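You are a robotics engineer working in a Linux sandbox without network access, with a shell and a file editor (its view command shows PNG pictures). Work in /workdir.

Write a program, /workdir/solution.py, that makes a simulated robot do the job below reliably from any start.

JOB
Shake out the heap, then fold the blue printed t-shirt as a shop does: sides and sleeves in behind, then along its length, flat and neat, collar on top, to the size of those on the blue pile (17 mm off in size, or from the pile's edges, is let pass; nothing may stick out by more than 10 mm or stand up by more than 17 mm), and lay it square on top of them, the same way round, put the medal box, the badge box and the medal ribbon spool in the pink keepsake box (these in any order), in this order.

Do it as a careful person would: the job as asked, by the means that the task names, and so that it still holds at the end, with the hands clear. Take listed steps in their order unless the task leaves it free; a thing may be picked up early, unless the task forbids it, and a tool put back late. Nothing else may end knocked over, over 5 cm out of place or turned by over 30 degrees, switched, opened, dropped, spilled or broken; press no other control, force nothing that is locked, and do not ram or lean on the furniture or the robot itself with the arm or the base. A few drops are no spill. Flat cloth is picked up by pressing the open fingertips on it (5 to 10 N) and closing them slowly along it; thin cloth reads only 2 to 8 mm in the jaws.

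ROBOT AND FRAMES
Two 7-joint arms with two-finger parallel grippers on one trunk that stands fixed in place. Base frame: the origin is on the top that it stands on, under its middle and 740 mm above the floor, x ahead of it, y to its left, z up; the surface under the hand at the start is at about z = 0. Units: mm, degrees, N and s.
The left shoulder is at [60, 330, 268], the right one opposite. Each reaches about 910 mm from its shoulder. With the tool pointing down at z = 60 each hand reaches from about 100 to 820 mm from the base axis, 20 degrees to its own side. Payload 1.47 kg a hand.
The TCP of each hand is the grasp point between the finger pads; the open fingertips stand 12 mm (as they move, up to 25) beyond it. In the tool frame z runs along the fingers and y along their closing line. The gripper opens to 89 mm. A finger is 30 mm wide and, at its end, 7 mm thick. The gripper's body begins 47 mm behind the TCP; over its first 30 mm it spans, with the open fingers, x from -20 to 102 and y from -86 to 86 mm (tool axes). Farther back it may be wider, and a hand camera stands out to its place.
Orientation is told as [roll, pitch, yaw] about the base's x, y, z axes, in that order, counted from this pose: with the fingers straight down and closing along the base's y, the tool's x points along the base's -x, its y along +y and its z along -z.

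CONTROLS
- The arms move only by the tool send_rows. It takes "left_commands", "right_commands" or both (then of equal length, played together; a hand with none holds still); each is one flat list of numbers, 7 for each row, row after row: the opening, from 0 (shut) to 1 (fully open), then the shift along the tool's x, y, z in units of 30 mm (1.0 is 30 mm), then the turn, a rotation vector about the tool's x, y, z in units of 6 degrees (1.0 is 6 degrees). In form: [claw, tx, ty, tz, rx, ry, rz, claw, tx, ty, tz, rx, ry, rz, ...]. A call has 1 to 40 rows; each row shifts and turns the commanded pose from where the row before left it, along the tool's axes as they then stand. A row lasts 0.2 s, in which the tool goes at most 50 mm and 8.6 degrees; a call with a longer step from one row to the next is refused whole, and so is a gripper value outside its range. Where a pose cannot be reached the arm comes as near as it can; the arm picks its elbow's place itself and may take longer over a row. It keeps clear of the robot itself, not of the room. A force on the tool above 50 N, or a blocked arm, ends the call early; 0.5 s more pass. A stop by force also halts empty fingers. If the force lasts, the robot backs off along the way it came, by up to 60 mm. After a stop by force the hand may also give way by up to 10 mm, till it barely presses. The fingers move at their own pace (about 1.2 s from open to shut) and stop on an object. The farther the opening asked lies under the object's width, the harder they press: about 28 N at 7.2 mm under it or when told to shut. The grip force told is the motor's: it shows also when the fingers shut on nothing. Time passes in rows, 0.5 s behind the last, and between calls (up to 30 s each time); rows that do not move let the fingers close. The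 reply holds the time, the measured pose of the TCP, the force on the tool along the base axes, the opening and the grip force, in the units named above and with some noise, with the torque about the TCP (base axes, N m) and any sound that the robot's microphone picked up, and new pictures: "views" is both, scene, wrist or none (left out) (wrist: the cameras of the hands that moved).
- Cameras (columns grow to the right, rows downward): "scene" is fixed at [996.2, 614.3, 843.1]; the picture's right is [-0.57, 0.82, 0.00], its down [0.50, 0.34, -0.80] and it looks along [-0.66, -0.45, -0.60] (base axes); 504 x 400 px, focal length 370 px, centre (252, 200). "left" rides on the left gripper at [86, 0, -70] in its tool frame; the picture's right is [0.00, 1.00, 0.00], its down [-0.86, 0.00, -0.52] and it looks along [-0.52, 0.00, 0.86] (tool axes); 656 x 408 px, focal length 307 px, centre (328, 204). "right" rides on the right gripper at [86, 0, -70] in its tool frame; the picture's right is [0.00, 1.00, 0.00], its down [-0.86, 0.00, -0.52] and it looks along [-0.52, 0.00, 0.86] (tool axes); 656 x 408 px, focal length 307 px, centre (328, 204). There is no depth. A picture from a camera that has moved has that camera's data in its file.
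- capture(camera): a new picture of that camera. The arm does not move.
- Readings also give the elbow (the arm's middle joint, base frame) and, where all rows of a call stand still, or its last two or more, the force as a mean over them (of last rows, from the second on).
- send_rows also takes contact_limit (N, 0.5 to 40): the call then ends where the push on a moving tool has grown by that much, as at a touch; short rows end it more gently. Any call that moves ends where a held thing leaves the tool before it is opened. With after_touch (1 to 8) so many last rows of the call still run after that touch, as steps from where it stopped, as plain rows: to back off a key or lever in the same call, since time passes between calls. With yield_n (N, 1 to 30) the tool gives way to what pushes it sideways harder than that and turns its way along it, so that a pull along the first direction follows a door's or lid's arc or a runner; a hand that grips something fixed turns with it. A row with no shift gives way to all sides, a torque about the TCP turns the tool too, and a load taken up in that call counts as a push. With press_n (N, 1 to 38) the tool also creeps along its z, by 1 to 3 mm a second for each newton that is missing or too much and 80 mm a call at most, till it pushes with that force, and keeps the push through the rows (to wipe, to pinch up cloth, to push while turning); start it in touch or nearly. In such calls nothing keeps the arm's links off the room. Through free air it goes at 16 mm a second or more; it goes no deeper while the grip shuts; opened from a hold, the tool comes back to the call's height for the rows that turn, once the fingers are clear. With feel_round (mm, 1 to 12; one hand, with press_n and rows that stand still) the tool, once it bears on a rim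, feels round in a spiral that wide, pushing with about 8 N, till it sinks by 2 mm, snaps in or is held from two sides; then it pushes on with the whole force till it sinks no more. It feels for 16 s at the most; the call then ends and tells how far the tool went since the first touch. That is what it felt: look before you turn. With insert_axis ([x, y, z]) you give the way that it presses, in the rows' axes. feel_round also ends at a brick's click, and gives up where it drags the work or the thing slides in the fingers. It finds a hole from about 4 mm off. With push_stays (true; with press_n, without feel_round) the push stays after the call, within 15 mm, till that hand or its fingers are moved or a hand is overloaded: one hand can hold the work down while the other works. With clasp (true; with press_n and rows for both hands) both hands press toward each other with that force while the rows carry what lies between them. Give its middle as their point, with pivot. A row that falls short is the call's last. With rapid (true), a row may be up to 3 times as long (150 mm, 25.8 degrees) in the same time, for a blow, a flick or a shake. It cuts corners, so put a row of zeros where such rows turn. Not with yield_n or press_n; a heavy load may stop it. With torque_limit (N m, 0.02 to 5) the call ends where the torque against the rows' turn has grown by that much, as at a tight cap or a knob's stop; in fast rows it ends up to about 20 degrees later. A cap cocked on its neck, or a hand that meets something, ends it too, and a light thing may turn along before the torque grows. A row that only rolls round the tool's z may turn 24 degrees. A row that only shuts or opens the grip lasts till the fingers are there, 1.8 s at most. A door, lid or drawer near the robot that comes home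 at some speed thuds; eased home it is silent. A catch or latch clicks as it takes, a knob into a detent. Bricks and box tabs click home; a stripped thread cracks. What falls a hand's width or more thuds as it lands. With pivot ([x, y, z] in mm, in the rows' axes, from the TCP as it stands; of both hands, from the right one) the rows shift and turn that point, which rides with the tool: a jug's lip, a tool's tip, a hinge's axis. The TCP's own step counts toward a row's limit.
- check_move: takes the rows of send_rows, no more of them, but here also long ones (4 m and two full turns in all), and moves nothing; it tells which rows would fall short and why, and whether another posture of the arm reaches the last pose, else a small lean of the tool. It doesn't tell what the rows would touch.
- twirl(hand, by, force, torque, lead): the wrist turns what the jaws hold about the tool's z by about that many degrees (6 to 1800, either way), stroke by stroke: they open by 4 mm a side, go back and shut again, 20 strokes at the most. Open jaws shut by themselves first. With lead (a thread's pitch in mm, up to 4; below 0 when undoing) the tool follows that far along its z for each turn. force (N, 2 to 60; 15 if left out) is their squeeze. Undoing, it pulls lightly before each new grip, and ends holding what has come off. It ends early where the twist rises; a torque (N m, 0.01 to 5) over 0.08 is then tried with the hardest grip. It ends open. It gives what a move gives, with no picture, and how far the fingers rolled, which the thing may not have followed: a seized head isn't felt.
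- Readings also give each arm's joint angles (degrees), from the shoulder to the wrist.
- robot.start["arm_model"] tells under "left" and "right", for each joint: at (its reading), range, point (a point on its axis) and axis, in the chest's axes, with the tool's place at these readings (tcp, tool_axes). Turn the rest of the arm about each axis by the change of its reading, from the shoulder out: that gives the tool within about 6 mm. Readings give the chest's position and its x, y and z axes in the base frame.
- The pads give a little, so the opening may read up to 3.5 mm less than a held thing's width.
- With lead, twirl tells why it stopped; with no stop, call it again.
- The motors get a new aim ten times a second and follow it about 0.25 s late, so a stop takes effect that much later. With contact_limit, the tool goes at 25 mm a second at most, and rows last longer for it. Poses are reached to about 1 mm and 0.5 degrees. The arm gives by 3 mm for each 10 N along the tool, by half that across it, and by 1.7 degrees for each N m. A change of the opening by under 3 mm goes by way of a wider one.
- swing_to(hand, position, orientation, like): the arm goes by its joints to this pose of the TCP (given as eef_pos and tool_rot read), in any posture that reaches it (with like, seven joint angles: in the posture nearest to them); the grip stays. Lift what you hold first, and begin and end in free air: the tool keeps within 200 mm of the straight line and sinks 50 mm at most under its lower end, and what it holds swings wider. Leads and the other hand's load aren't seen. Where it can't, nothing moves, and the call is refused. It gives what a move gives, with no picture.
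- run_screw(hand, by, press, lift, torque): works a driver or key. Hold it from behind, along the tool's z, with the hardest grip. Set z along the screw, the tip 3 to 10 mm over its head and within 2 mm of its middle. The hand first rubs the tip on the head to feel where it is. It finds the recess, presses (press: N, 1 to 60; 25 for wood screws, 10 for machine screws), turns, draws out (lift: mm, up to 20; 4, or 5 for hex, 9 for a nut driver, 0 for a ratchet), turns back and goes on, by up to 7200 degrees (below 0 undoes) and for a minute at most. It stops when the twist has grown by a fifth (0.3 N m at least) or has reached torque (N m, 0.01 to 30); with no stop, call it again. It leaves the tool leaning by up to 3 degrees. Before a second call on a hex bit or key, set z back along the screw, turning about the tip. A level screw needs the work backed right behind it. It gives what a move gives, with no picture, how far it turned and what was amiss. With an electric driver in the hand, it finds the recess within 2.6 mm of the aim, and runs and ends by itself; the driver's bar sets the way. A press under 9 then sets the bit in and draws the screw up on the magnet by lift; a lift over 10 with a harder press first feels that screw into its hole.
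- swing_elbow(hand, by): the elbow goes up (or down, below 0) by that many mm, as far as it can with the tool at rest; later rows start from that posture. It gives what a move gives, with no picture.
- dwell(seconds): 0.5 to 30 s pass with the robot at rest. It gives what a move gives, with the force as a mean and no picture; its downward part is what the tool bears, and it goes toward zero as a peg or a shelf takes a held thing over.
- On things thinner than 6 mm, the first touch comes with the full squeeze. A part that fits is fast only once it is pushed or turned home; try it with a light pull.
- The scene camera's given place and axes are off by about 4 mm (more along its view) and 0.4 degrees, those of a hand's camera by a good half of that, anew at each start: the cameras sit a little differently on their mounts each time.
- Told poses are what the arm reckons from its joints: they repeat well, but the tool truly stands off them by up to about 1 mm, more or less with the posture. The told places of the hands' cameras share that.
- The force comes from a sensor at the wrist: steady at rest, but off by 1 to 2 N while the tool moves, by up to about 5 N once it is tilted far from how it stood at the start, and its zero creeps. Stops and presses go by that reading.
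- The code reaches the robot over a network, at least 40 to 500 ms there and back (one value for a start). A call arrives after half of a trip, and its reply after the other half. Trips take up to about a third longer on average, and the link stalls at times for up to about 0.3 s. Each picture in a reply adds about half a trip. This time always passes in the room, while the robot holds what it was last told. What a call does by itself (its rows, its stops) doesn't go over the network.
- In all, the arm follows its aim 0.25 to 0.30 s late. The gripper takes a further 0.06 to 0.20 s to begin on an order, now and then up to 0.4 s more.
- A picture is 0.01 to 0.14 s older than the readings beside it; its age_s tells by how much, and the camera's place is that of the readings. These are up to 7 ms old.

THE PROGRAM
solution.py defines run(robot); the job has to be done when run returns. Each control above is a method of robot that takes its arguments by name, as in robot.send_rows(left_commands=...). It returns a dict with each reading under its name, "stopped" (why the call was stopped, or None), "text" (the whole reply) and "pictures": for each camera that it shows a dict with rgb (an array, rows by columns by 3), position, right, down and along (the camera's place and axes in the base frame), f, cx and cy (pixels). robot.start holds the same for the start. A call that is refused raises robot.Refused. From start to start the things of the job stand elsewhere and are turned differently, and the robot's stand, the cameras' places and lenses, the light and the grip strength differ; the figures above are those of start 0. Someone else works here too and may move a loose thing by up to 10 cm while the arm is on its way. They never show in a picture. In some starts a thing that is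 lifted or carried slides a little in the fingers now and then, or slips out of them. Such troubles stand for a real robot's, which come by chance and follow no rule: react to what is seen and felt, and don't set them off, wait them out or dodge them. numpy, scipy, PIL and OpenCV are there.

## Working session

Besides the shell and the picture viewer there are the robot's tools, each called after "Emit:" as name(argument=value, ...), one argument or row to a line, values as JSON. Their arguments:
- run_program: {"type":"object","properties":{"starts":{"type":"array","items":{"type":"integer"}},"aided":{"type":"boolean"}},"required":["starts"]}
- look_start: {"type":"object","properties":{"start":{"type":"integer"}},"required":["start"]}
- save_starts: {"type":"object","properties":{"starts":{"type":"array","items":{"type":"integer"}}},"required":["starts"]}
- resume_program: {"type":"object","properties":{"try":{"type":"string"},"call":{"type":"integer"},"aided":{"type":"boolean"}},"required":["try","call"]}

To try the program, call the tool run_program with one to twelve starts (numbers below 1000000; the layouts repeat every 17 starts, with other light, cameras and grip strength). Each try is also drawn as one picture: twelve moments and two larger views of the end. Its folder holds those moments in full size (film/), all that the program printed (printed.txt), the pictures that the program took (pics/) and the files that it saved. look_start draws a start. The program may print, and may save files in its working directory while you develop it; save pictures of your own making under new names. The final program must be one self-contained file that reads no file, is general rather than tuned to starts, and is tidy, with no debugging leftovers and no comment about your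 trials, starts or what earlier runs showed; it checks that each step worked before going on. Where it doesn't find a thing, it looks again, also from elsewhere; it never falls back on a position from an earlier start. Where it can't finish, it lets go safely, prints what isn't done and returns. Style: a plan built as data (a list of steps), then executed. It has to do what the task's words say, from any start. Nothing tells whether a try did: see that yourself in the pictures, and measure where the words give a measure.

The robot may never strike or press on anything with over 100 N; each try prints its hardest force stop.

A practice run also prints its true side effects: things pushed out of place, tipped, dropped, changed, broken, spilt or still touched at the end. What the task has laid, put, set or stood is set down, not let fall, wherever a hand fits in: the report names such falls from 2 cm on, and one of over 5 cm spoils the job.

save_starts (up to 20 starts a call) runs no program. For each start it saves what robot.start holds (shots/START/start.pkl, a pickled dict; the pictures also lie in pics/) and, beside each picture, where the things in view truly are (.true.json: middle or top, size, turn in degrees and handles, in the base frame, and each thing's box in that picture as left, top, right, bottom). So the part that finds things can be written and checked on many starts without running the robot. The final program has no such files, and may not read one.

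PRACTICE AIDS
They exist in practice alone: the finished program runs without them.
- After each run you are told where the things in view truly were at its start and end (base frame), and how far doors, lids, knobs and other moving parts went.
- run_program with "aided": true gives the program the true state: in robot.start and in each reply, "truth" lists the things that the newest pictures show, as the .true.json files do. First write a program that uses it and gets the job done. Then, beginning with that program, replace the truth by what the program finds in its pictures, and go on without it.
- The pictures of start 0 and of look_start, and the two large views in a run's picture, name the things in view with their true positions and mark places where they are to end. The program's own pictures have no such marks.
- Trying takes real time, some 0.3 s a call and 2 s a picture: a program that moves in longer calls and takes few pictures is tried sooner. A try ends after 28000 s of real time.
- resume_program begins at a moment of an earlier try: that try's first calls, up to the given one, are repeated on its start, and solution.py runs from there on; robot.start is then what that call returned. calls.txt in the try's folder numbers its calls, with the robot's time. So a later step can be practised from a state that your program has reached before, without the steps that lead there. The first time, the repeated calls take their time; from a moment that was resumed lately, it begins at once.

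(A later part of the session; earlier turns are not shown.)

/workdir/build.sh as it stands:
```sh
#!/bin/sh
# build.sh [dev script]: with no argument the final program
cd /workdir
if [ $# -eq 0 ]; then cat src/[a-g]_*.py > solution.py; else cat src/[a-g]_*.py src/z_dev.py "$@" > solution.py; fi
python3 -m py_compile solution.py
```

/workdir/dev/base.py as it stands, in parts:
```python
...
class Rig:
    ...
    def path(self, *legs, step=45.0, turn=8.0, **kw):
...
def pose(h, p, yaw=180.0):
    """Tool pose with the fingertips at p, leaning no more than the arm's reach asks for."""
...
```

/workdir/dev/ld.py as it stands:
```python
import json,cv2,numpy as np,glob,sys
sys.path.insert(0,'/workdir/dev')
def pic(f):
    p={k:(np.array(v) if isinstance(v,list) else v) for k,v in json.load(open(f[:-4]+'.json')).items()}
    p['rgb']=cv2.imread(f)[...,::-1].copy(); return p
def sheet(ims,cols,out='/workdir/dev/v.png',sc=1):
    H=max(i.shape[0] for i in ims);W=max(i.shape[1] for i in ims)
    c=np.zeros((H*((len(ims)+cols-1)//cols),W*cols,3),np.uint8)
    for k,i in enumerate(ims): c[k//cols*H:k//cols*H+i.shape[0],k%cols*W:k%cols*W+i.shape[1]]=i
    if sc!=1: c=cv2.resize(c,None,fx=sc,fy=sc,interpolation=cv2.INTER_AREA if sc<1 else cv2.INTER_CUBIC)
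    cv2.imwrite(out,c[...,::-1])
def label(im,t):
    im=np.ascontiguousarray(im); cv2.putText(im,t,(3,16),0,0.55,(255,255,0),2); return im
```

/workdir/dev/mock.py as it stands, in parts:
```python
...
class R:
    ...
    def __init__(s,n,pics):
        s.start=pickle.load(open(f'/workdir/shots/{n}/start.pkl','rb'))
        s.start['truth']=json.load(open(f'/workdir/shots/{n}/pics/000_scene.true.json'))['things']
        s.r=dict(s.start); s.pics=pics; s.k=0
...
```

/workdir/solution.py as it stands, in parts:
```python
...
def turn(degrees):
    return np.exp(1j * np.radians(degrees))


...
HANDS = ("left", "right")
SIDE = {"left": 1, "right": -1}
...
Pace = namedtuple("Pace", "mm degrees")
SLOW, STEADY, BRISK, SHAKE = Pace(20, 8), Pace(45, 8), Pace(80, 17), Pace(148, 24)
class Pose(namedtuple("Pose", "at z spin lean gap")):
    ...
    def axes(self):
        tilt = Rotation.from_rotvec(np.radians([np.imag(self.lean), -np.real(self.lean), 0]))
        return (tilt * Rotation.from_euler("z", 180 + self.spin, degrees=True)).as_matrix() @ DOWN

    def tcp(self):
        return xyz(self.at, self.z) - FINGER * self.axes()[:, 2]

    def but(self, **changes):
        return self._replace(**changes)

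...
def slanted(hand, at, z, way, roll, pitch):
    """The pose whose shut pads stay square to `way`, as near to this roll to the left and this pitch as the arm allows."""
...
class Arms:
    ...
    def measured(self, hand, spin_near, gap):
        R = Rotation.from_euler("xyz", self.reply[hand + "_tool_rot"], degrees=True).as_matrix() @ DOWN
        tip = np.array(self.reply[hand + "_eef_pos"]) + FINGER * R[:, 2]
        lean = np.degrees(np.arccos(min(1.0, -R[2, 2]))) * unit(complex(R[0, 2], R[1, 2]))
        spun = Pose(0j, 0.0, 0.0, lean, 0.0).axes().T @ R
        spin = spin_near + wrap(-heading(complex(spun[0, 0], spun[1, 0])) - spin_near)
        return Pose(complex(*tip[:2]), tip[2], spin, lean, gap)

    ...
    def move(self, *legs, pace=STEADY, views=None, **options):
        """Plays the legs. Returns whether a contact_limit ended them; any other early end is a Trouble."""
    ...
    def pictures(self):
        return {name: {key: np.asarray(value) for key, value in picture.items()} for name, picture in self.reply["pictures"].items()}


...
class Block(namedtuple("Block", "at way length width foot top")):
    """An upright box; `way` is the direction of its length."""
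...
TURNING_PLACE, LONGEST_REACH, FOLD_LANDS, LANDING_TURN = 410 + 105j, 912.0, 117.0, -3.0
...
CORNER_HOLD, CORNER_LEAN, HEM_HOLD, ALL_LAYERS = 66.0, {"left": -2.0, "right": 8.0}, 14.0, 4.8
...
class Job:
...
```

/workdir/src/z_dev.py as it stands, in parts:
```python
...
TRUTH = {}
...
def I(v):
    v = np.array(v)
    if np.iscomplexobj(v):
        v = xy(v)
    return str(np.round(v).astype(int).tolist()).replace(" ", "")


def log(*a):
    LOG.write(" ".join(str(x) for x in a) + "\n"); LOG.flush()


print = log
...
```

```bash
cd /workdir && p(){ awk -v a=$2 -v b=$3 '{d=$2-t; t=$2} $1>=a&&$1<=b{printf "%s:%.1f%s ", $1, d, ($4=="send_rows"?"":substr($4,1,2))}' runs/031_start$1/calls.txt; echo; }; echo 421; p 421 74 100; echo 423; p 423 122 148; echo 427; p 427 80 106; echo 030_319; grep -E "^  #" runs/030_start319/log.txt | awk '{n=substr($1,2)+0} n>=80&&n<=96{printf "%s %s %s; ",$1,$2,$3}'; echo; grep -E "^  #(8[89]|9[0-3]) " runs/030_start319/log.txt | cut -c1-210
```

```text
421
74:3.1 75:2.3 76:4.6 77:1.9 78:2.5 79:2.5sw 80:2.5 81:1.9sw 82:3.0 83:7.5 84:1.5 85:2.6 86:2.7sw 87:3.1 88:2.2 89:3.5 90:10.2 91:4.4 92:2.5 93:2.6 94:2.4 95:2.1 96:4.6sw 97:2.3 98:1.1sw 99:2.5 100:2.5 
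423
122:0.7ch 123:3.7 124:2.6 125:3.9 126:2.1 127:2.4 128:3.9 129:2.4 130:4.5 131:2.1 132:2.8 133:2.8 134:4.3 135:2.6 136:10.5 137:2.8 138:4.6 139:2.3 140:2.0 141:2.0 142:0.9 143:1.0 144:1.8 145:4.8sw 146:2.4 147:1.2sw 148:2.0 
427
80:3.1 81:2.3 82:3.6 83:2.8 84:3.3 85:3.3 86:2.2 87:4.9 88:2.2 89:2.8 90:1.5sw 91:2.7 92:4.2 93:2.4 94:10.3 95:3.3 96:4.3 97:1.9 98:2.1 99:2.9 100:1.7 101:0.9 102:1.7 103:4.4sw 104:1.5 105:1.0sw 106:2.0 
030_319
#80 carry_over:1331 t203; #81 look:831 t206; #82 pinch:998 t209; #83 pinch:1002 t211; #84 carry_over:1328 t216; #85 carry_over:1331 t218; #86 stack:1447 t221; #87 look:831 t225; #88 pinch:998 t228; #89 pinch:1002 t231; #90 stack:1451 t241; #91 stack:1451 t244; #92 stack:1454 t247; #93 stack:1456 t249; #94 look_at_pile:1461 t252; #95 look_at_pile:1462 t254; #96 unwind:305 t258; 
  #88 pinch:998 t228 w2567 |l [604,130,28] F[0,1,8] g49.1 j[-14,48,42,94,-32,57,129] |r [602,-8,29] F[-1,0,7] g46.4 j[25,46,4,83,9,53,111] 
  #89 pinch:1002 t231 w2675 |l [578,130,47] F[0,-1,0] g5.6 j[-18,43,45,101,-31,56,130] |r [578,-9,47] F[0,1,0] g5.2 j[26,40,4,90,10,51,112] 
  #90 stack:1451 t241 w2989 |l [444,250,270] F[-1,-1,0] g5.6 j[151,50,-140,154,45,41,68] |r [439,112,270] F[1,0,0] g4.9 j[130,22,-82,116,1,35,144] 
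  #91 stack:1451 t244 w3108 |l [502,515,270] F[-1,-1,0] g5.6 j[119,19,-152,138,58,42,10] |r [478,369,259] F[0,0,0] g4.9 j[100,63,-62,74,12,15,155] 
  #92 stack:1454 t247 w3227 |l [473,520,93] F[0,-1,0] g5.6 j[118,-4,-145,143,32,21,25] |r [452,377,90] F[1,0,2] g4.9 j[80,67,-33,55,26,35,150] 
  #93 stack:1456 t249 w3299 |l [394,532,173] F[0,0,1] g30.1 j[113,21,-151,149,39,44,15] |r [372,389,169] F[0,0,0] g30.4 j[91,56,-38,64,23,40,156] 
```

```bash
cd /workdir && cat > dev/e20.py <<'E'
VARIANTS = [(70, 40, 110), (100, 40, 110), (70, 65, 110), (100, 65, 110), (100, 55, 145), (70, 55, 145), (60, 75, 110), (120, 55, 110), (70, 40, 110)]
@guarded
def run(robot):
    job = Job(robot); arms = job.arms
    for hand in HANDS: arms.now[hand] = arms.measured(hand, 90.0 * SIDE[hand], 0.0)
    pile = job.pile = Block(517 + 443j, turn(-9), 229, 189, 15, 50)
    middle = (arms.now["left"].at + arms.now["right"].at) / 2
    off = {hand: (arms.now[hand].at - middle) / pile.way for hand in HANDS}
    high = np.mean([arms.now[hand].z for hand in HANDS]) - 50; hang = high - 35
    log("hang", hang, "off", off, "ready", (middle - pile.at) / pile.way, arms.now)
    def pair(at, z, way, pitch):
        return {hand: slanted(hand, at + off[hand] * way, z, way, CORNER_LEAN[hand], pitch) for hand in HANDS}
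    for n, (f, pitch, run_up) in enumerate(VARIANTS):
        far = pile.at + pile.way * f
        poised = pair(far, 50 + high, pile.way, pitch)
        swing = [{hand: pose.but(at=pose.at - back * pile.way, z=50 + z) for hand, pose in poised.items()}
                 for back, z in ((run_up, high), (0, high), (15, 0.78 * hang), (60, 0.62 * hang))]
        end = pile.at + pile.way * (FOLD_LANDS - hang)
        down = [pair(end + (far - end) * back, 50 + z, pile.way * turn(-3), p) for back, z, p in ((0.25, 45, 30.0), (0, 18, 20.0))]
        try:
            if n: arms.move(pair(end + 50 * pile.way, 50 + 0.6 * hang, pile.way, 30.), pair(end + 80 * pile.way, 50 + high, pile.way, 40.), swing[0], {"rows": 5}, pace=Pace(45, 8))
            arms.move(*[{**leg, "pace": SHAKE} for leg in swing[1:]], *down, pace=SLOW, views="scene")
            t = TRUTH.get("blue printed t-shirt"); o = (np.array(t["corners"])[:, :2] @ (1, 1j) - pile.at) / pile.way
            c = t.get("centre") or t.get("middle")
            log("VARIANT", n, f, pitch, run_up, {h[0]: I(p.lean / pile.way) for h, p in poised.items()}, "corners", I(o), "centre", I((complex(*c[:2]) - pile.at) / pile.way), c[2], "top", t["top_z"])
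            cv2.imwrite(f"var{n}.png", arms.pictures()["scene"]["rgb"][..., ::-1])
        except Trouble as trouble:
            log("VARIANT", n, f, pitch, run_up, trouble)
E
./build.sh dev/e20.py; grep -h "!!" runs/0[23]*/log.txt | grep reach | cut -d'!' -f3- | cut -c1-200 | sort | uniq -c | sort -rn | head -5; python3 - <<'E'
import json
print([t for t in json.load(open('/workdir/shots/4/pics/000_scene.true.json'))['things'] if 'printed' in t['name']][0].keys())
E
python3 - <<'E'
import runpy,os,sys,numpy as np
sys.path.insert(0,'/workdir/dev')
import mock
os.makedirs('/tmp/runs/mock_start4',exist_ok=True); os.chdir('/tmp/runs/mock_start4'); mock.W=5
G=runpy.run_path('/workdir/solution.py'); g=G['Job'].__init__.__globals__
r=mock.R(4,[])
from scipy.spatial.transform import Rotation
for h,at,p in (('left',490+515j,40),('right',470+380j,43)):
    P=g['slanted'](h,at,250.,g['turn'](-9),0,p)
    r.r[h+'_eef_pos']=r.start[h+'_eef_pos']=list(P.tcp()); r.r[h+'_tool_rot']=r.start[h+'_tool_rot']=list(Rotation.from_matrix(P.axes()@g['DOWN']).as_euler('xyz',degrees=True))
s=r.send_rows
def sr(**k):
    v=k.pop('views',None); o=s(**k); o['pictures']=r.start['pictures']; return o
r.send_rows=sr
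G['run'](r)
E
grep -v "^  #" /tmp/runs/mock_start4/log.txt | cut -c1-200
```

```text
      9  right hand out of reach, approached as far as the arm can: row 1
      3  right hand out of reach, approached as far as the arm can: row 2 (row 2: joint 1 at its end (1 is at the shoulder); short by 24.0 mm and 0.0 degrees)
      3  right hand out of reach, approached as far as the arm can: row 1 (row 1: joint 1 at its end (1 is at the shoulder); short by 53.0 mm and 0.0 degrees)
      2  right hand out of reach, approached as far as the arm can: row 5 (row 5: joint 6, 7 at its end (1 is at the shoulder); short by 12.0 mm and 1.0 degrees)
      2  right hand out of reach, approached as far as the arm can: row 1 (row 1: joint 1 at its end (1 is at the shoulder); short by 55.0 mm and 0.0 degrees)
dict_keys(['name', 'centre', 'corners', 'top_z', 'own_corners', 'lies_open', 'neck', 'box'])
Thu Dec 24 05:46:43 2026
hang 165.0 off {'left': np.complex128(-0.6824429842642051+68.2333076405741j), 'right': np.complex128(0.6824429842642051-68.2333076405741j)} ready (-37.24842369470113-1.3434776738104217j) {'left': Pose
VARIANT 0 70 40 110 {'l': '[40,-2]', 'r': '[43,33]'} corners [[121,-373],[6,-239],[-104,-336],[-3,-429]] centre [12,-343] 33.0 top 113.0
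VARIANT 1 100 40 110 {'l': '[40,-2]', 'r': '[48,37]'} corners [[121,-373],[6,-239],[-104,-336],[-3,-429]] centre [12,-343] 33.0 top 113.0
VARIANT 2 70 65 110 {'l': '[65,-3]', 'r': '[60,30]'} corners [[121,-373],[6,-239],[-104,-336],[-3,-429]] centre [12,-343] 33.0 top 113.0
VARIANT 3 100 65 110 {'l': '[65,-3]', 'r': '[59,34]'} corners [[121,-373],[6,-239],[-104,-336],[-3,-429]] centre [12,-343] 33.0 top 113.0
VARIANT 4 100 55 145 {'l': '[55,-2]', 'r': '[53,35]'} corners [[121,-373],[6,-239],[-104,-336],[-3,-429]] centre [12,-343] 33.0 top 113.0
VARIANT 5 70 55 145 {'l': '[55,-2]', 'r': '[54,31]'} corners [[121,-373],[6,-239],[-104,-336],[-3,-429]] centre [12,-343] 33.0 top 113.0
VARIANT 6 60 75 110 {'l': '[75,-3]', 'r': '[70,29]'} corners [[121,-373],[6,-239],[-104,-336],[-3,-429]] centre [12,-343] 33.0 top 113.0
VARIANT 7 120 55 110 {'l': '[55,-2]', 'r': '[57,39]'} corners [[121,-373],[6,-239],[-104,-336],[-3,-429]] centre [12,-343] 33.0 top 113.0
VARIANT 8 70 40 110 {'l': '[40,-2]', 'r': '[43,33]'} corners [[121,-373],[6,-239],[-104,-336],[-3,-429]] centre [12,-343] 33.0 top 113.0
END t 50.6 wall 0
```

Emit:
resume_program(
  try="031_start421",
  call=91,
  aided=true,
)

```text
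start 421: the program ran to its end; ended at 298 s after 16 calls; force stops 0; side effects: leavers tee is still touched; picture: runs/032_start421/film.png
truly, at the start (base frame, mm): blue printed t-shirt middle [475.0, 102.0, 33.0], its own corners (two of the hem, then the upper outer ends) [[555.0, 110.0, 2.0], [482.0, 93.0, 1.0], [429.0, 202.0, 1.0], [531.0, 32.0, 1.0]], the middle of its top edge [383.0, 126.0, 2.0], 20% lying open; medal box middle [417.0, -193.0, 19.0], turned 65.0 degrees; keepsake box top [521.0, -379.0, 4.0], turned 67.0 degrees; badge box middle [447.0, -128.0, 20.0], turned 65.0 degrees; medal ribbon spool middle [503.0, -194.0, 21.0], turned 65.0 degrees; keepsake board middle [463.0, -175.0, 4.0], turned 65.0 degrees; pink keepsake box middle [521.0, -379.0, 23.0], turned 67.0 degrees; folded blue t-shirt middle [516.0, 442.0, 39.0], turned 81.0 degrees; folded blue t-shirt middle [513.0, 439.0, 18.0], turned 79.0 degrees; shirt board middle [512.0, 440.0, 4.0], turned 80.0 degrees
truly, at the end (base frame, mm): blue printed t-shirt middle [550.0, 473.0, 70.0], its own corners (two of the hem, then the upper outer ends) [[460.0, 413.0, 87.0], [478.0, 502.0, 62.0], [548.0, 420.0, 92.0], [600.0, 449.0, 51.0]], the middle of its top edge [565.0, 571.0, 43.0], 23% lying open; medal box middle [312.0, -408.0, 11.0], turned 90.0 degrees; keepsake box top [521.0, -379.0, 4.0], turned 67.0 degrees; badge box middle [373.0, -359.0, 12.0], turned 90.0 degrees; medal ribbon spool middle [330.0, -299.0, 13.0], turned 65.0 degrees; folded blue t-shirt middle [515.0, 442.0, 39.0], turned 81.0 degrees; folded blue t-shirt middle [512.0, 440.0, 18.0], turned 79.0 degrees; shirt board middle [512.0, 441.0, 4.0], turned 80.0 degrees;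 shirt tub middle [144.0, 530.0, 45.0], turned 81.0 degrees
```

```bash
cd /workdir; cut -c1-230 runs/032_start421/log.txt; python3 - <<'E'
import cv2,glob,numpy as np
F=sorted(glob.glob('/workdir/runs/032_start421/var*.png'))
ims=[]
for f in F:
    m=cv2.imread(f)[170:330,230:420]; m=cv2.resize(m,None,fx=2,fy=2,interpolation=cv2.INTER_CUBIC); cv2.putText(m,f[-8:-4],(3,16),0,.6,(0,255,255),1); ims.append(m)
while len(ims)%4: ims.append(0*ims[0])
cv2.imwrite('/workdir/dev/v.png',np.vstack([np.hstack(ims[k:k+4]) for k in range(0,len(ims),4)]))
E
```

```text
Thu Dec 24 05:50:34 2026
hang 172.6069301011886 off {'left': np.complex128(1.5424845484173708+66.37560172356403j), 'right': np.complex128(-1.5424845484173795-66.37560172356397j)} ready (-40.265825583266626-2.75798532279863j) {'left': Pose(at=(488.70539533
  #1 run:1771 t249 w1676 |l [469,517,92] F[0,0,0] g5.0 j[115,-4,-142,143,32,23,22] |r [437,380,90] F[-1,1,1] g5.0 j[83,67,-36,56,28,36,154] 
VARIANT 0 70 40 110 {'l': '[40,-2]', 'r': '[45,34]'} corners [[69,87],[-52,86],[-66,-94],[97,-101]] centre [16,-8] 69.0 top 106.0
  #2 run:1770 t253 w1737 |l [503,514,276] F[0,-1,-1] g5.0 j[116,20,-149,136,58,45,10] |r [476,369,270] F[-1,1,0] g5.0 j[99,61,-60,73,13,17,154] 
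  #3 run:1771 t256 w1797 |l [468,519,91] F[0,0,0] g5.0 j[114,-4,-142,143,31,23,22] |r [437,380,90] F[0,0,1] g5.0 j[82,67,-36,56,26,37,154] 
VARIANT 1 100 40 110 {'l': '[40,-2]', 'r': '[49,37]'} corners [[88,84],[-51,88],[-67,-94],[111,-103]] centre [25,-9] 67.0 top 105.0
  #4 run:1770 t260 w1867 |l [467,520,268] F[0,-2,-3] g4.3 j[109,25,-154,151,95,58,-28] |r [443,378,266] F[-1,1,0] g4.3 j[107,72,-73,69,3,27,169] 
  #5 run:1771 t262 w1941 |l [469,518,91] F[0,-1,0] g4.0 j[109,-5,-136,143,31,22,22] |r [438,379,90] F[0,1,0] g4.3 j[86,70,-44,55,37,39,150] 
VARIANT 2 70 65 110 {'l': '[65,-3]', 'r': '[64,31]'} corners [[77,88],[-51,87],[-66,-94],[106,-100]] centre [22,-6] 69.0 top 106.0
  #6 run:1770 t266 w2017 |l [496,515,268] F[0,-2,-3] g4.0 j[113,21,-152,147,98,52,-29] |r [474,371,267] F[0,1,0] g3.6 j[105,74,-75,71,19,20,157] 
  #7 run:1771 t269 w2076 |l [468,519,92] F[0,0,0] g3.6 j[118,-4,-145,143,32,23,21] |r [437,380,90] F[-1,0,0] g3.6 j[85,69,-41,55,34,38,151] 
VARIANT 3 100 65 110 {'l': '[65,-3]', 'r': '[60,35]'} corners [[92,91],[-52,88],[-67,-93],[123,-93]] centre [32,-3] 67.0 top 95.0
  #8 run:1770 t272 w2120 |l [463,520,272] F[0,-2,-2] g3.6 j[113,27,-155,148,81,52,-15] |r [440,375,268] F[-1,1,0] g3.6 j[108,69,-71,75,20,20,154] 
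  #9 run:1771 t275 w2162 |l [468,519,91] F[0,0,0] g3.6 j[112,-4,-139,143,32,23,22] |r [438,379,90] F[-1,0,1] g3.6 j[85,69,-41,56,33,38,152] 
VARIANT 4 100 55 145 {'l': '[55,-2]', 'r': '[54,36]'} corners [[135,-6],[132,84],[-52,88],[-65,-92]] centre [40,32] 73.0 top 129.0
  #10 run:1770 t279 w2201 |l [434,526,272] F[0,-2,-2] g3.3 j[107,31,-155,150,79,59,-16] |r [412,381,271] F[-1,1,0] g3.6 j[108,64,-67,72,16,27,157] 
  #11 run:1771 t282 w2235 |l [468,518,91] F[0,0,0] g3.3 j[105,-5,-132,143,30,22,23] |r [437,379,91] F[-1,0,1] g3.6 j[84,68,-38,56,30,37,153] 
VARIANT 5 70 55 145 {'l': '[55,-2]', 'r': '[50,32]'} corners [[61,159],[-57,95],[-66,-93],[115,-4]] centre [27,37] 72.0 top 116.0
  #12 run:1770 t285 w2271 |l [455,522,265] F[0,-3,-3] g3.3 j[104,24,-154,155,104,67,-40] |r [448,377,267] F[-1,1,0] g3.6 j[106,74,-75,67,8,29,167]  !! right hand out of reach, approached as far as the arm can: row 11 (row 11: the 
VARIANT 6 60 75 110 a pose was out of reach
  #13 run:1770 t289 w2313 |l [520,512,272] F[0,-2,-2] g3.3 j[106,21,-141,141,87,46,-14] |r [496,364,268] F[-1,0,0] g3.6 j[96,60,-57,75,17,8,146] 
  #14 run:1771 t292 w2351 |l [471,520,91] F[0,0,0] g3.3 j[109,-5,-136,143,30,22,22] |r [437,380,90] F[-1,0,1] g3.6 j[83,67,-37,56,29,36,153] 
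VARIANT 7 120 55 110 {'l': '[55,-2]', 'r': '[48,42]'} corners [[69,155],[-46,98],[-67,-91],[121,-5]] centre [40,36] 69.0 top 116.0
  #15 run:1770 t295 w2386 |l [474,518,276] F[0,-1,-2] g3.3 j[112,25,-150,140,60,49,6] |r [448,374,271] F[-1,0,0] g3.3 j[102,60,-60,71,17,24,152] 
  #16 run:1771 t298 w2411 |l [470,520,91] F[0,0,0] g3.3 j[114,-5,-141,143,32,22,22] |r [438,380,90] F[-1,0,0] g3.3 j[84,68,-38,56,30,37,153] 
VARIANT 8 70 40 110 {'l': '[40,-2]', 'r': '[45,34]'} corners [[127,10],[59,164],[-54,88],[-66,-90]] centre [28,35] 70.0 top 114.0
END t 297.8 wall 2410
```

View /workdir/dev/v.png

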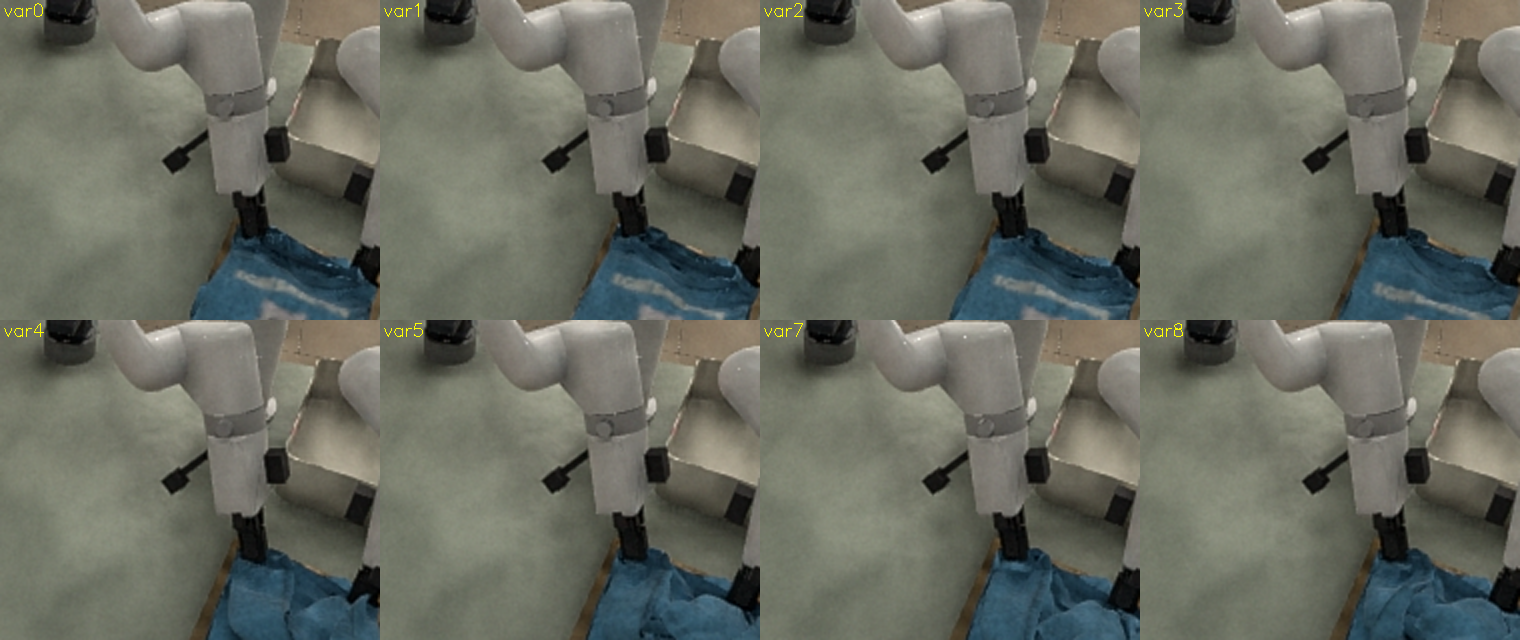

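```bash
cd /workdir; cat src/f_fold.py
```

```text
    # ------------------------------------------------------------ folding

    def arch(self, spots, inward, line, end_z):
        """Legs that carry pinched cloth over a fold line and let it go; `line` gives a place on it for each place held."""
        legs, lean = [], -inward * FOLD_LEAN * (1 + 0.6 * min(0.0, inward.real))
        for angle in np.linspace(0, np.pi, 9)[1:]:
            leg = {}
            for hand, pose in spots.items():
                radius = ((line(pose.at) - pose.at) / inward).real
                z = max(pose.z + 12, ARCH * radius * np.sin(angle) + end_z * angle / np.pi)
                at = pose.at + inward * radius * (1 - np.cos(angle))
                leg[hand] = eased(hand, reach(hand, at, z, pose.spin, 0.0, pose.lean + lean * angle / np.pi))
            legs.append(leg)
        return legs + self.release_legs(legs[-1], 0.6 * inward, 20.0)

    def carry_over(self, held, inward, line, end_z):
        legs = self.arch(held, inward, line, end_z)
        self.arms.move(*legs[:-3], pace=Pace(30, 8))
        if not all(self.holds(hand) for hand in held):
            raise Trouble("the cloth slipped from a hand")
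        self.arms.move(*legs[-3:])

    def fold_side(self, hand):
        """Folds in the side, with its sleeve, that lies toward this hand. The second side makes up for the first."""
        cloth = self.look()
        lie = self.lie = cloth.follow(self.lie, (np.abs(RIM.real) < 85) | ~np.isin(np.sign(RIM.real), self.folded))
        if lie.score < 300:
            raise Trouble("the shirt no longer lies flat")
        side = SIDE[hand] * np.sign(lie.way.imag)
        inward, widths = -side * lie.way, SIDE_LINE
        if self.folded:
            widths = widths + np.clip(0.8 * (FOLDED_SIDE - [cloth.extent(lie, -side, v) for v in SLEEVE_AND_HEM]), -10, 10)

        def line(at):
            return lie.place(side * np.interp(lie.own(at).imag, SLEEVE_AND_HEM, widths))

        spots = self.side_hold(cloth, lie, side, (18.0, 8.0), lambda spots: self.arch(spots, inward, line, 14.0))
        self.pinch(spots, shift=inward, lift=12.0)
        held = self.arms.shifted(HANDS, up=-12.0)
        sleeve = min(HANDS, key=lambda hand: lie.own(held[hand].at).imag)
        droop = np.clip(lie.own(held[sleeve].at).imag - SLEEVE_TIP.imag, 0, 18)
        held[sleeve] = held[sleeve].but(at=held[sleeve].at - 1j * lie.way * droop)
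        self.carry_over(held, inward, line, 14.0)
        self.folded.append(side)

    def measure(self, cloth, way, length, slack):
        """Takes the folded shirt as a block that points about this way from its collar, and checks its size and edges."""
        self.packet = cloth.block(way)
        beyond = self.packet.distance(cloth.line).max()
        if max(abs(self.packet.length - length), abs(self.packet.width - PILE_SIZE[1]), beyond) > slack:
            raise Trouble(f"the folded shirt is {self.packet.length:.0f} by {self.packet.width:.0f} mm, and {beyond:.0f} mm stick out")
        return self.packet

    def end_pinch(self, hand, at, closing, gap):
        """The pose that pinches here with the camera on the hand's own side."""
        ways = [pose for _, pose in self.pinch_poses(hand, at, closing, 0, gap, self.floor(at))]
        if not ways:
            raise Trouble("the shirt's end cannot be pinched")
        return min(ways, key=lambda pose: abs(pose.spin - 90 * SIDE[hand]))

    def fold_length(self):
        """Folds the hem up to the shoulders."""
        cloth = self.look(8.0)
        strip = self.measure(cloth, 1j * self.lie.way, HEM_CORNER.imag, 30)
        hem, chest = (cloth.middle(strip, along) for along in (strip.length / 2 - 30, 90 - strip.length / 2))
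        leftward = 1j * strip.way * np.sign(strip.way.real)
        spots = {}
        for hand in HANDS:
            outward = SIDE[hand] * leftward
            pose = self.end_pinch(hand, strip.at + strip.way * complex(strip.length / 2 - 12, hem) + 64 * outward, strip.way, PINCH_GAP)
            spots[hand] = pose.but(lean=pose.lean - 6 * outward, z=pose.z + 1)
        self.pinch(spots, shift=-strip.way, lift=12.0)
        held = self.arms.shifted(HANDS, by=1j * strip.way * np.clip(chest - hem, -12, 12), up=-12.0)
        self.carry_over(held, -strip.way, lambda at: strip.at + strip.way * (LENGTH_LINE - strip.length / 2), 24.0)

    # ------------------------------------------------------------ onto the pile

    def slide(self, first, last, push):
        """Presses the open fingertips of the left hand on the cloth, and slides and turns it from one pose to the other."""
        arms = self.arms
        self.touch_down({"left": pressing(first)})
        arms.move({"rows": 4}, {"left": pressing(last), "rows": 3}, {"rows": 2}, pace=Pace(12, 7), press_n=push)
        arms.move(arms.shifted(["left"], up=90), {"rows": 2})
        arms.take_bearings("left")

    def turn_round(self):
        """Turns the folded shirt on the table till it lies the other way round than the pile, as it is laid over onto it."""
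        way = self.packet.way
        for _ in range(4):
            cloth = self.look(10.0)
            packet = self.measure(cloth, way, PILE_SIZE[0], 30)
            swing = heading(-self.pile.way / packet.way)
            if abs(swing) < 32 and abs(packet.way.imag) < 0.4:
                return cloth
            swing = 1.05 * heading(-1 / packet.way)
            spin = min(wrap(heading(packet.way), 90) + np.arange(-180, 181, 90),
                       key=lambda spin: max(twist("left", packet.at, spin), twist("left", TURNING_PLACE, spin + swing)))
            self.slide(reach("left", packet.at, 12.0, spin, STROKE), reach("left", TURNING_PLACE, 12.0, spin + swing, STROKE), 5.0)
            way = -1
        raise Trouble("the folded shirt would not be turned")

    def take_corners(self):
        """Pinches all layers at both corners of the open end: the outer fingers stand on the table and come to the inner.

        Returns how far from that end the cloth is held."""
        cloth = self.turn_round()
        packet, spots, out = self.packet, {}, -self.packet.way
        own = (cloth.line - packet.at) / out
        hems = [cloth.hem_step(packet, CORNER_HOLD * side) for side in (1, -1)]
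        depth = min(82.0, max(min(hems), np.mean(hems) - 5) + HEM_HOLD)
        inner = packet.length / 2 - depth
        for hand in HANDS:
            across = CORNER_HOLD * SIDE[hand]
            edge = np.median(own.real[(own.real > 0) & (np.abs(own.imag - across) < 14)]) - 3
            gap = np.clip(edge - inner, 36, 84)
            pose = self.end_pinch(hand, packet.at + out * complex(inner + gap / 2, across), out, gap)
            spots[hand] = pose.but(lean=out * complex(-np.degrees(5 / gap), CORNER_LEAN[hand]),
                                   z=self.floor(pose.at) + 1.3 + abs(CORNER_LEAN[hand]) / 5)
        self.pinch(spots, shift=-out, lift=20.0, enough=ALL_LAYERS)
        return depth

    def stack_legs(self, held):
        """The ways up from the table, along it, over to the pile, through a little swing and down onto the pile."""
        pile, packet = self.pile, self.packet
        middle, out = (held["left"].at + held["right"].at) / 2, -packet.way
        hang = packet.length / 2 + ((middle - packet.at) / out).real
        high = hang + 35

        def pair(at, z, way, pitch):
            return {hand: slanted(hand, at + (pose.at - middle) * way / out, z, way, CORNER_LEAN[hand], pitch)
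                    for hand, pose in held.items()}

        places = pile.at + pile.way * np.arange(70, 45, -1)
        right = places + (held["right"].at - middle) * pile.way / out
        far = places[np.argmin(np.maximum(np.abs(right - SHOULDER["right"]), LONGEST_REACH))]
        lift = [pair(middle - out * hang * back, z, out, 0.0) for back, z in ((0.12, 0.5 * hang), (0.45, 0.9 * hang), (0.5, high))]
        trail = [pair(complex(x, TURNING_PLACE.imag), z, 1, pitch) for x, z, pitch in
                 ((640, high, 20.0), (615, 0.8 * hang, 25.0), (500, 0.4 * hang, 30.0), (400, 35.0, 30.0), (350, 25.0, 20.0))]
        lifted, ready = complex(440, TURNING_PLACE.imag), far - 110 * pile.way
        carry = [pair(lifted - back, z, 1, 30.0) for back, z in ((80, 0.5 * hang), (30, hang), (0, PILE_TOP + high))]
        carry += [pair(lifted + (ready - lifted) * share, PILE_TOP + high, pile.way ** share, 30 + 10 * share) for share in (0.3, 0.6)]
        poised = pair(far, PILE_TOP + high, pile.way, 40.0)
        swing = [{hand: pose.but(at=pose.at - back * pile.way, z=PILE_TOP + z) for hand, pose in poised.items()}
                 for back, z in ((110, high), (0, high), (15, 0.78 * hang), (60, 0.62 * hang))]
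        end = pile.at + pile.way * (FOLD_LANDS - hang)
        down = [pair(end + (far - end) * back, PILE_TOP + z, pile.way * turn(LANDING_TURN), pitch)
                for back, z, pitch in ((0.25, 45, 30.0), (0, 18, 20.0))]
        return lift, trail, carry + [swing[0], {"rows": 4}], swing[1:], down

    def stack(self):
        """Lifts the folded shirt by its open end and trails it straight, then swings the fold out and draws it onto the pile."""
        arms = self.arms
        self.pile = self.find_pile(self.views({"left": self.pile.at - 30}, 400.0)["left"]) or self.pile
        depth = self.take_corners()
        lift, trail, carry, swing, down = self.stack_legs(arms.shifted(HANDS))
        self.on_pile = True
        arms.move(*lift, *trail, *carry, pace=Pace(30, 8))
        if not all(self.holds(hand) for hand in HANDS):
            raise Trouble("the folded shirt slipped from a hand")
        arms.move(*[{**leg, "pace": SHAKE} for leg in swing], *down, pace=SLOW)
        stroke = ((14, 0, 3), (depth - 2, 0, 3), (depth + 10, 8, 1), (depth + 14, 80, 1))
        try:
            arms.move(*self.release_legs(down[-1], -self.pile.way, 30.0, stroke))
        except OutOfReach:
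            arms.move(arms.shifted(HANDS, up=60.0, gap=30.0))

    def look_at_pile(self):
        """The relief of what lies on the pile; it is taken anew if a hand has touched the cloth since the last look."""
        if self.relief is None:
            self.arms.go_to({"right": self.aside("right")})
            self.relief = Relief([self.views({"left": self.pile.at - 20 + across}, 290.0)["left"] for across in (70j, -70j)], self.pile)
        return self.relief

    def on_top(self, own, height, gap=STROKE):
        """The left hand's pose at a place in the pile's own frame, its fingers closing across the pile."""
        return reach("left", self.pile.at + self.pile.way * own, PILE_TOP + height, heading(self.pile.way), gap)

    def draw_taut(self):
        """Draws the shirt's front, where it lies slack, till the collar lies over the collars below."""
        for _ in range(2):
            letters, slant = self.look_at_pile().letters()
            slack = letters.real - LETTERING - COLLAR_LANDS
            if slack < 6:
                return
            first = self.on_top(letters - 42, 14)
            last = self.on_top(letters - 42 - slack + 1j * np.clip(slant - letters.imag / 2, -7, 7), 14)
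            self.slide(first, last.but(spin=last.spin - slant / 2), 4.0)

    def pat(self, places, height, gap):
        pats = [pressing(self.on_top(own, height, gap)) for own in places]
        self.touch_down({"left": pats[0]})
        legs = [{"left": pat.but(z=pat.z + up), "rows": rows} for pat in pats for up, rows in ((36, 2), (0, 2), (0, 1), (36, 1))]
        self.arms.move(*legs[3:], {"left": pats[-1].but(z=PILE_TOP + 90)})

    def pat_flat(self):
        """Pats the shirt all over, and then where it still stands up."""
        self.pat([complex(along, across * sign) for along, sign in zip(np.linspace(92, -78, 6), (1, -1) * 3) for across in (28, -28)],
                 8.0, STROKE)
        for _ in range(2):
            place, height = self.look_at_pile().peak()
            if height < FLAT:
                return
            middle = complex(np.clip(place.real, -70, 70), np.clip(place.imag, -50, 50))
            self.pat(middle + np.array([25 - 9j, 25 + 9j, 9j, -9j, -25 - 9j, -25 + 9j]), 6.0, 44.0)

    def check_pile(self):
        relief = self.look_at_pile()
        (collar, fold), (right, left), (_, height) = relief.ends(), relief.sides(), relief.peak()
        edges = np.array([-collar, fold, left, -right]) + HIDDEN_RIM - np.repeat(PILE_SIZE, 2) / 2
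        slant = abs(relief.letters()[1])
        found = (f"it is {fold - collar + HIDDEN_RIM[:2].sum():.0f} by {left - right + HIDDEN_RIM[2:].sum():.0f} mm, {height:.0f} mm high, "
                 f"turned by {slant:.0f} degrees and up to {np.abs(edges).max():.0f} mm off the pile's edges")
        if max(np.abs(edges).max(), np.abs(edges.reshape(2, 2).sum(1)).max()) > LEEWAY or height > HIGHEST or slant > MOST_SLANT:
            raise Trouble(found)
        print(f"The shirt lies on the pile: {found}.")
```

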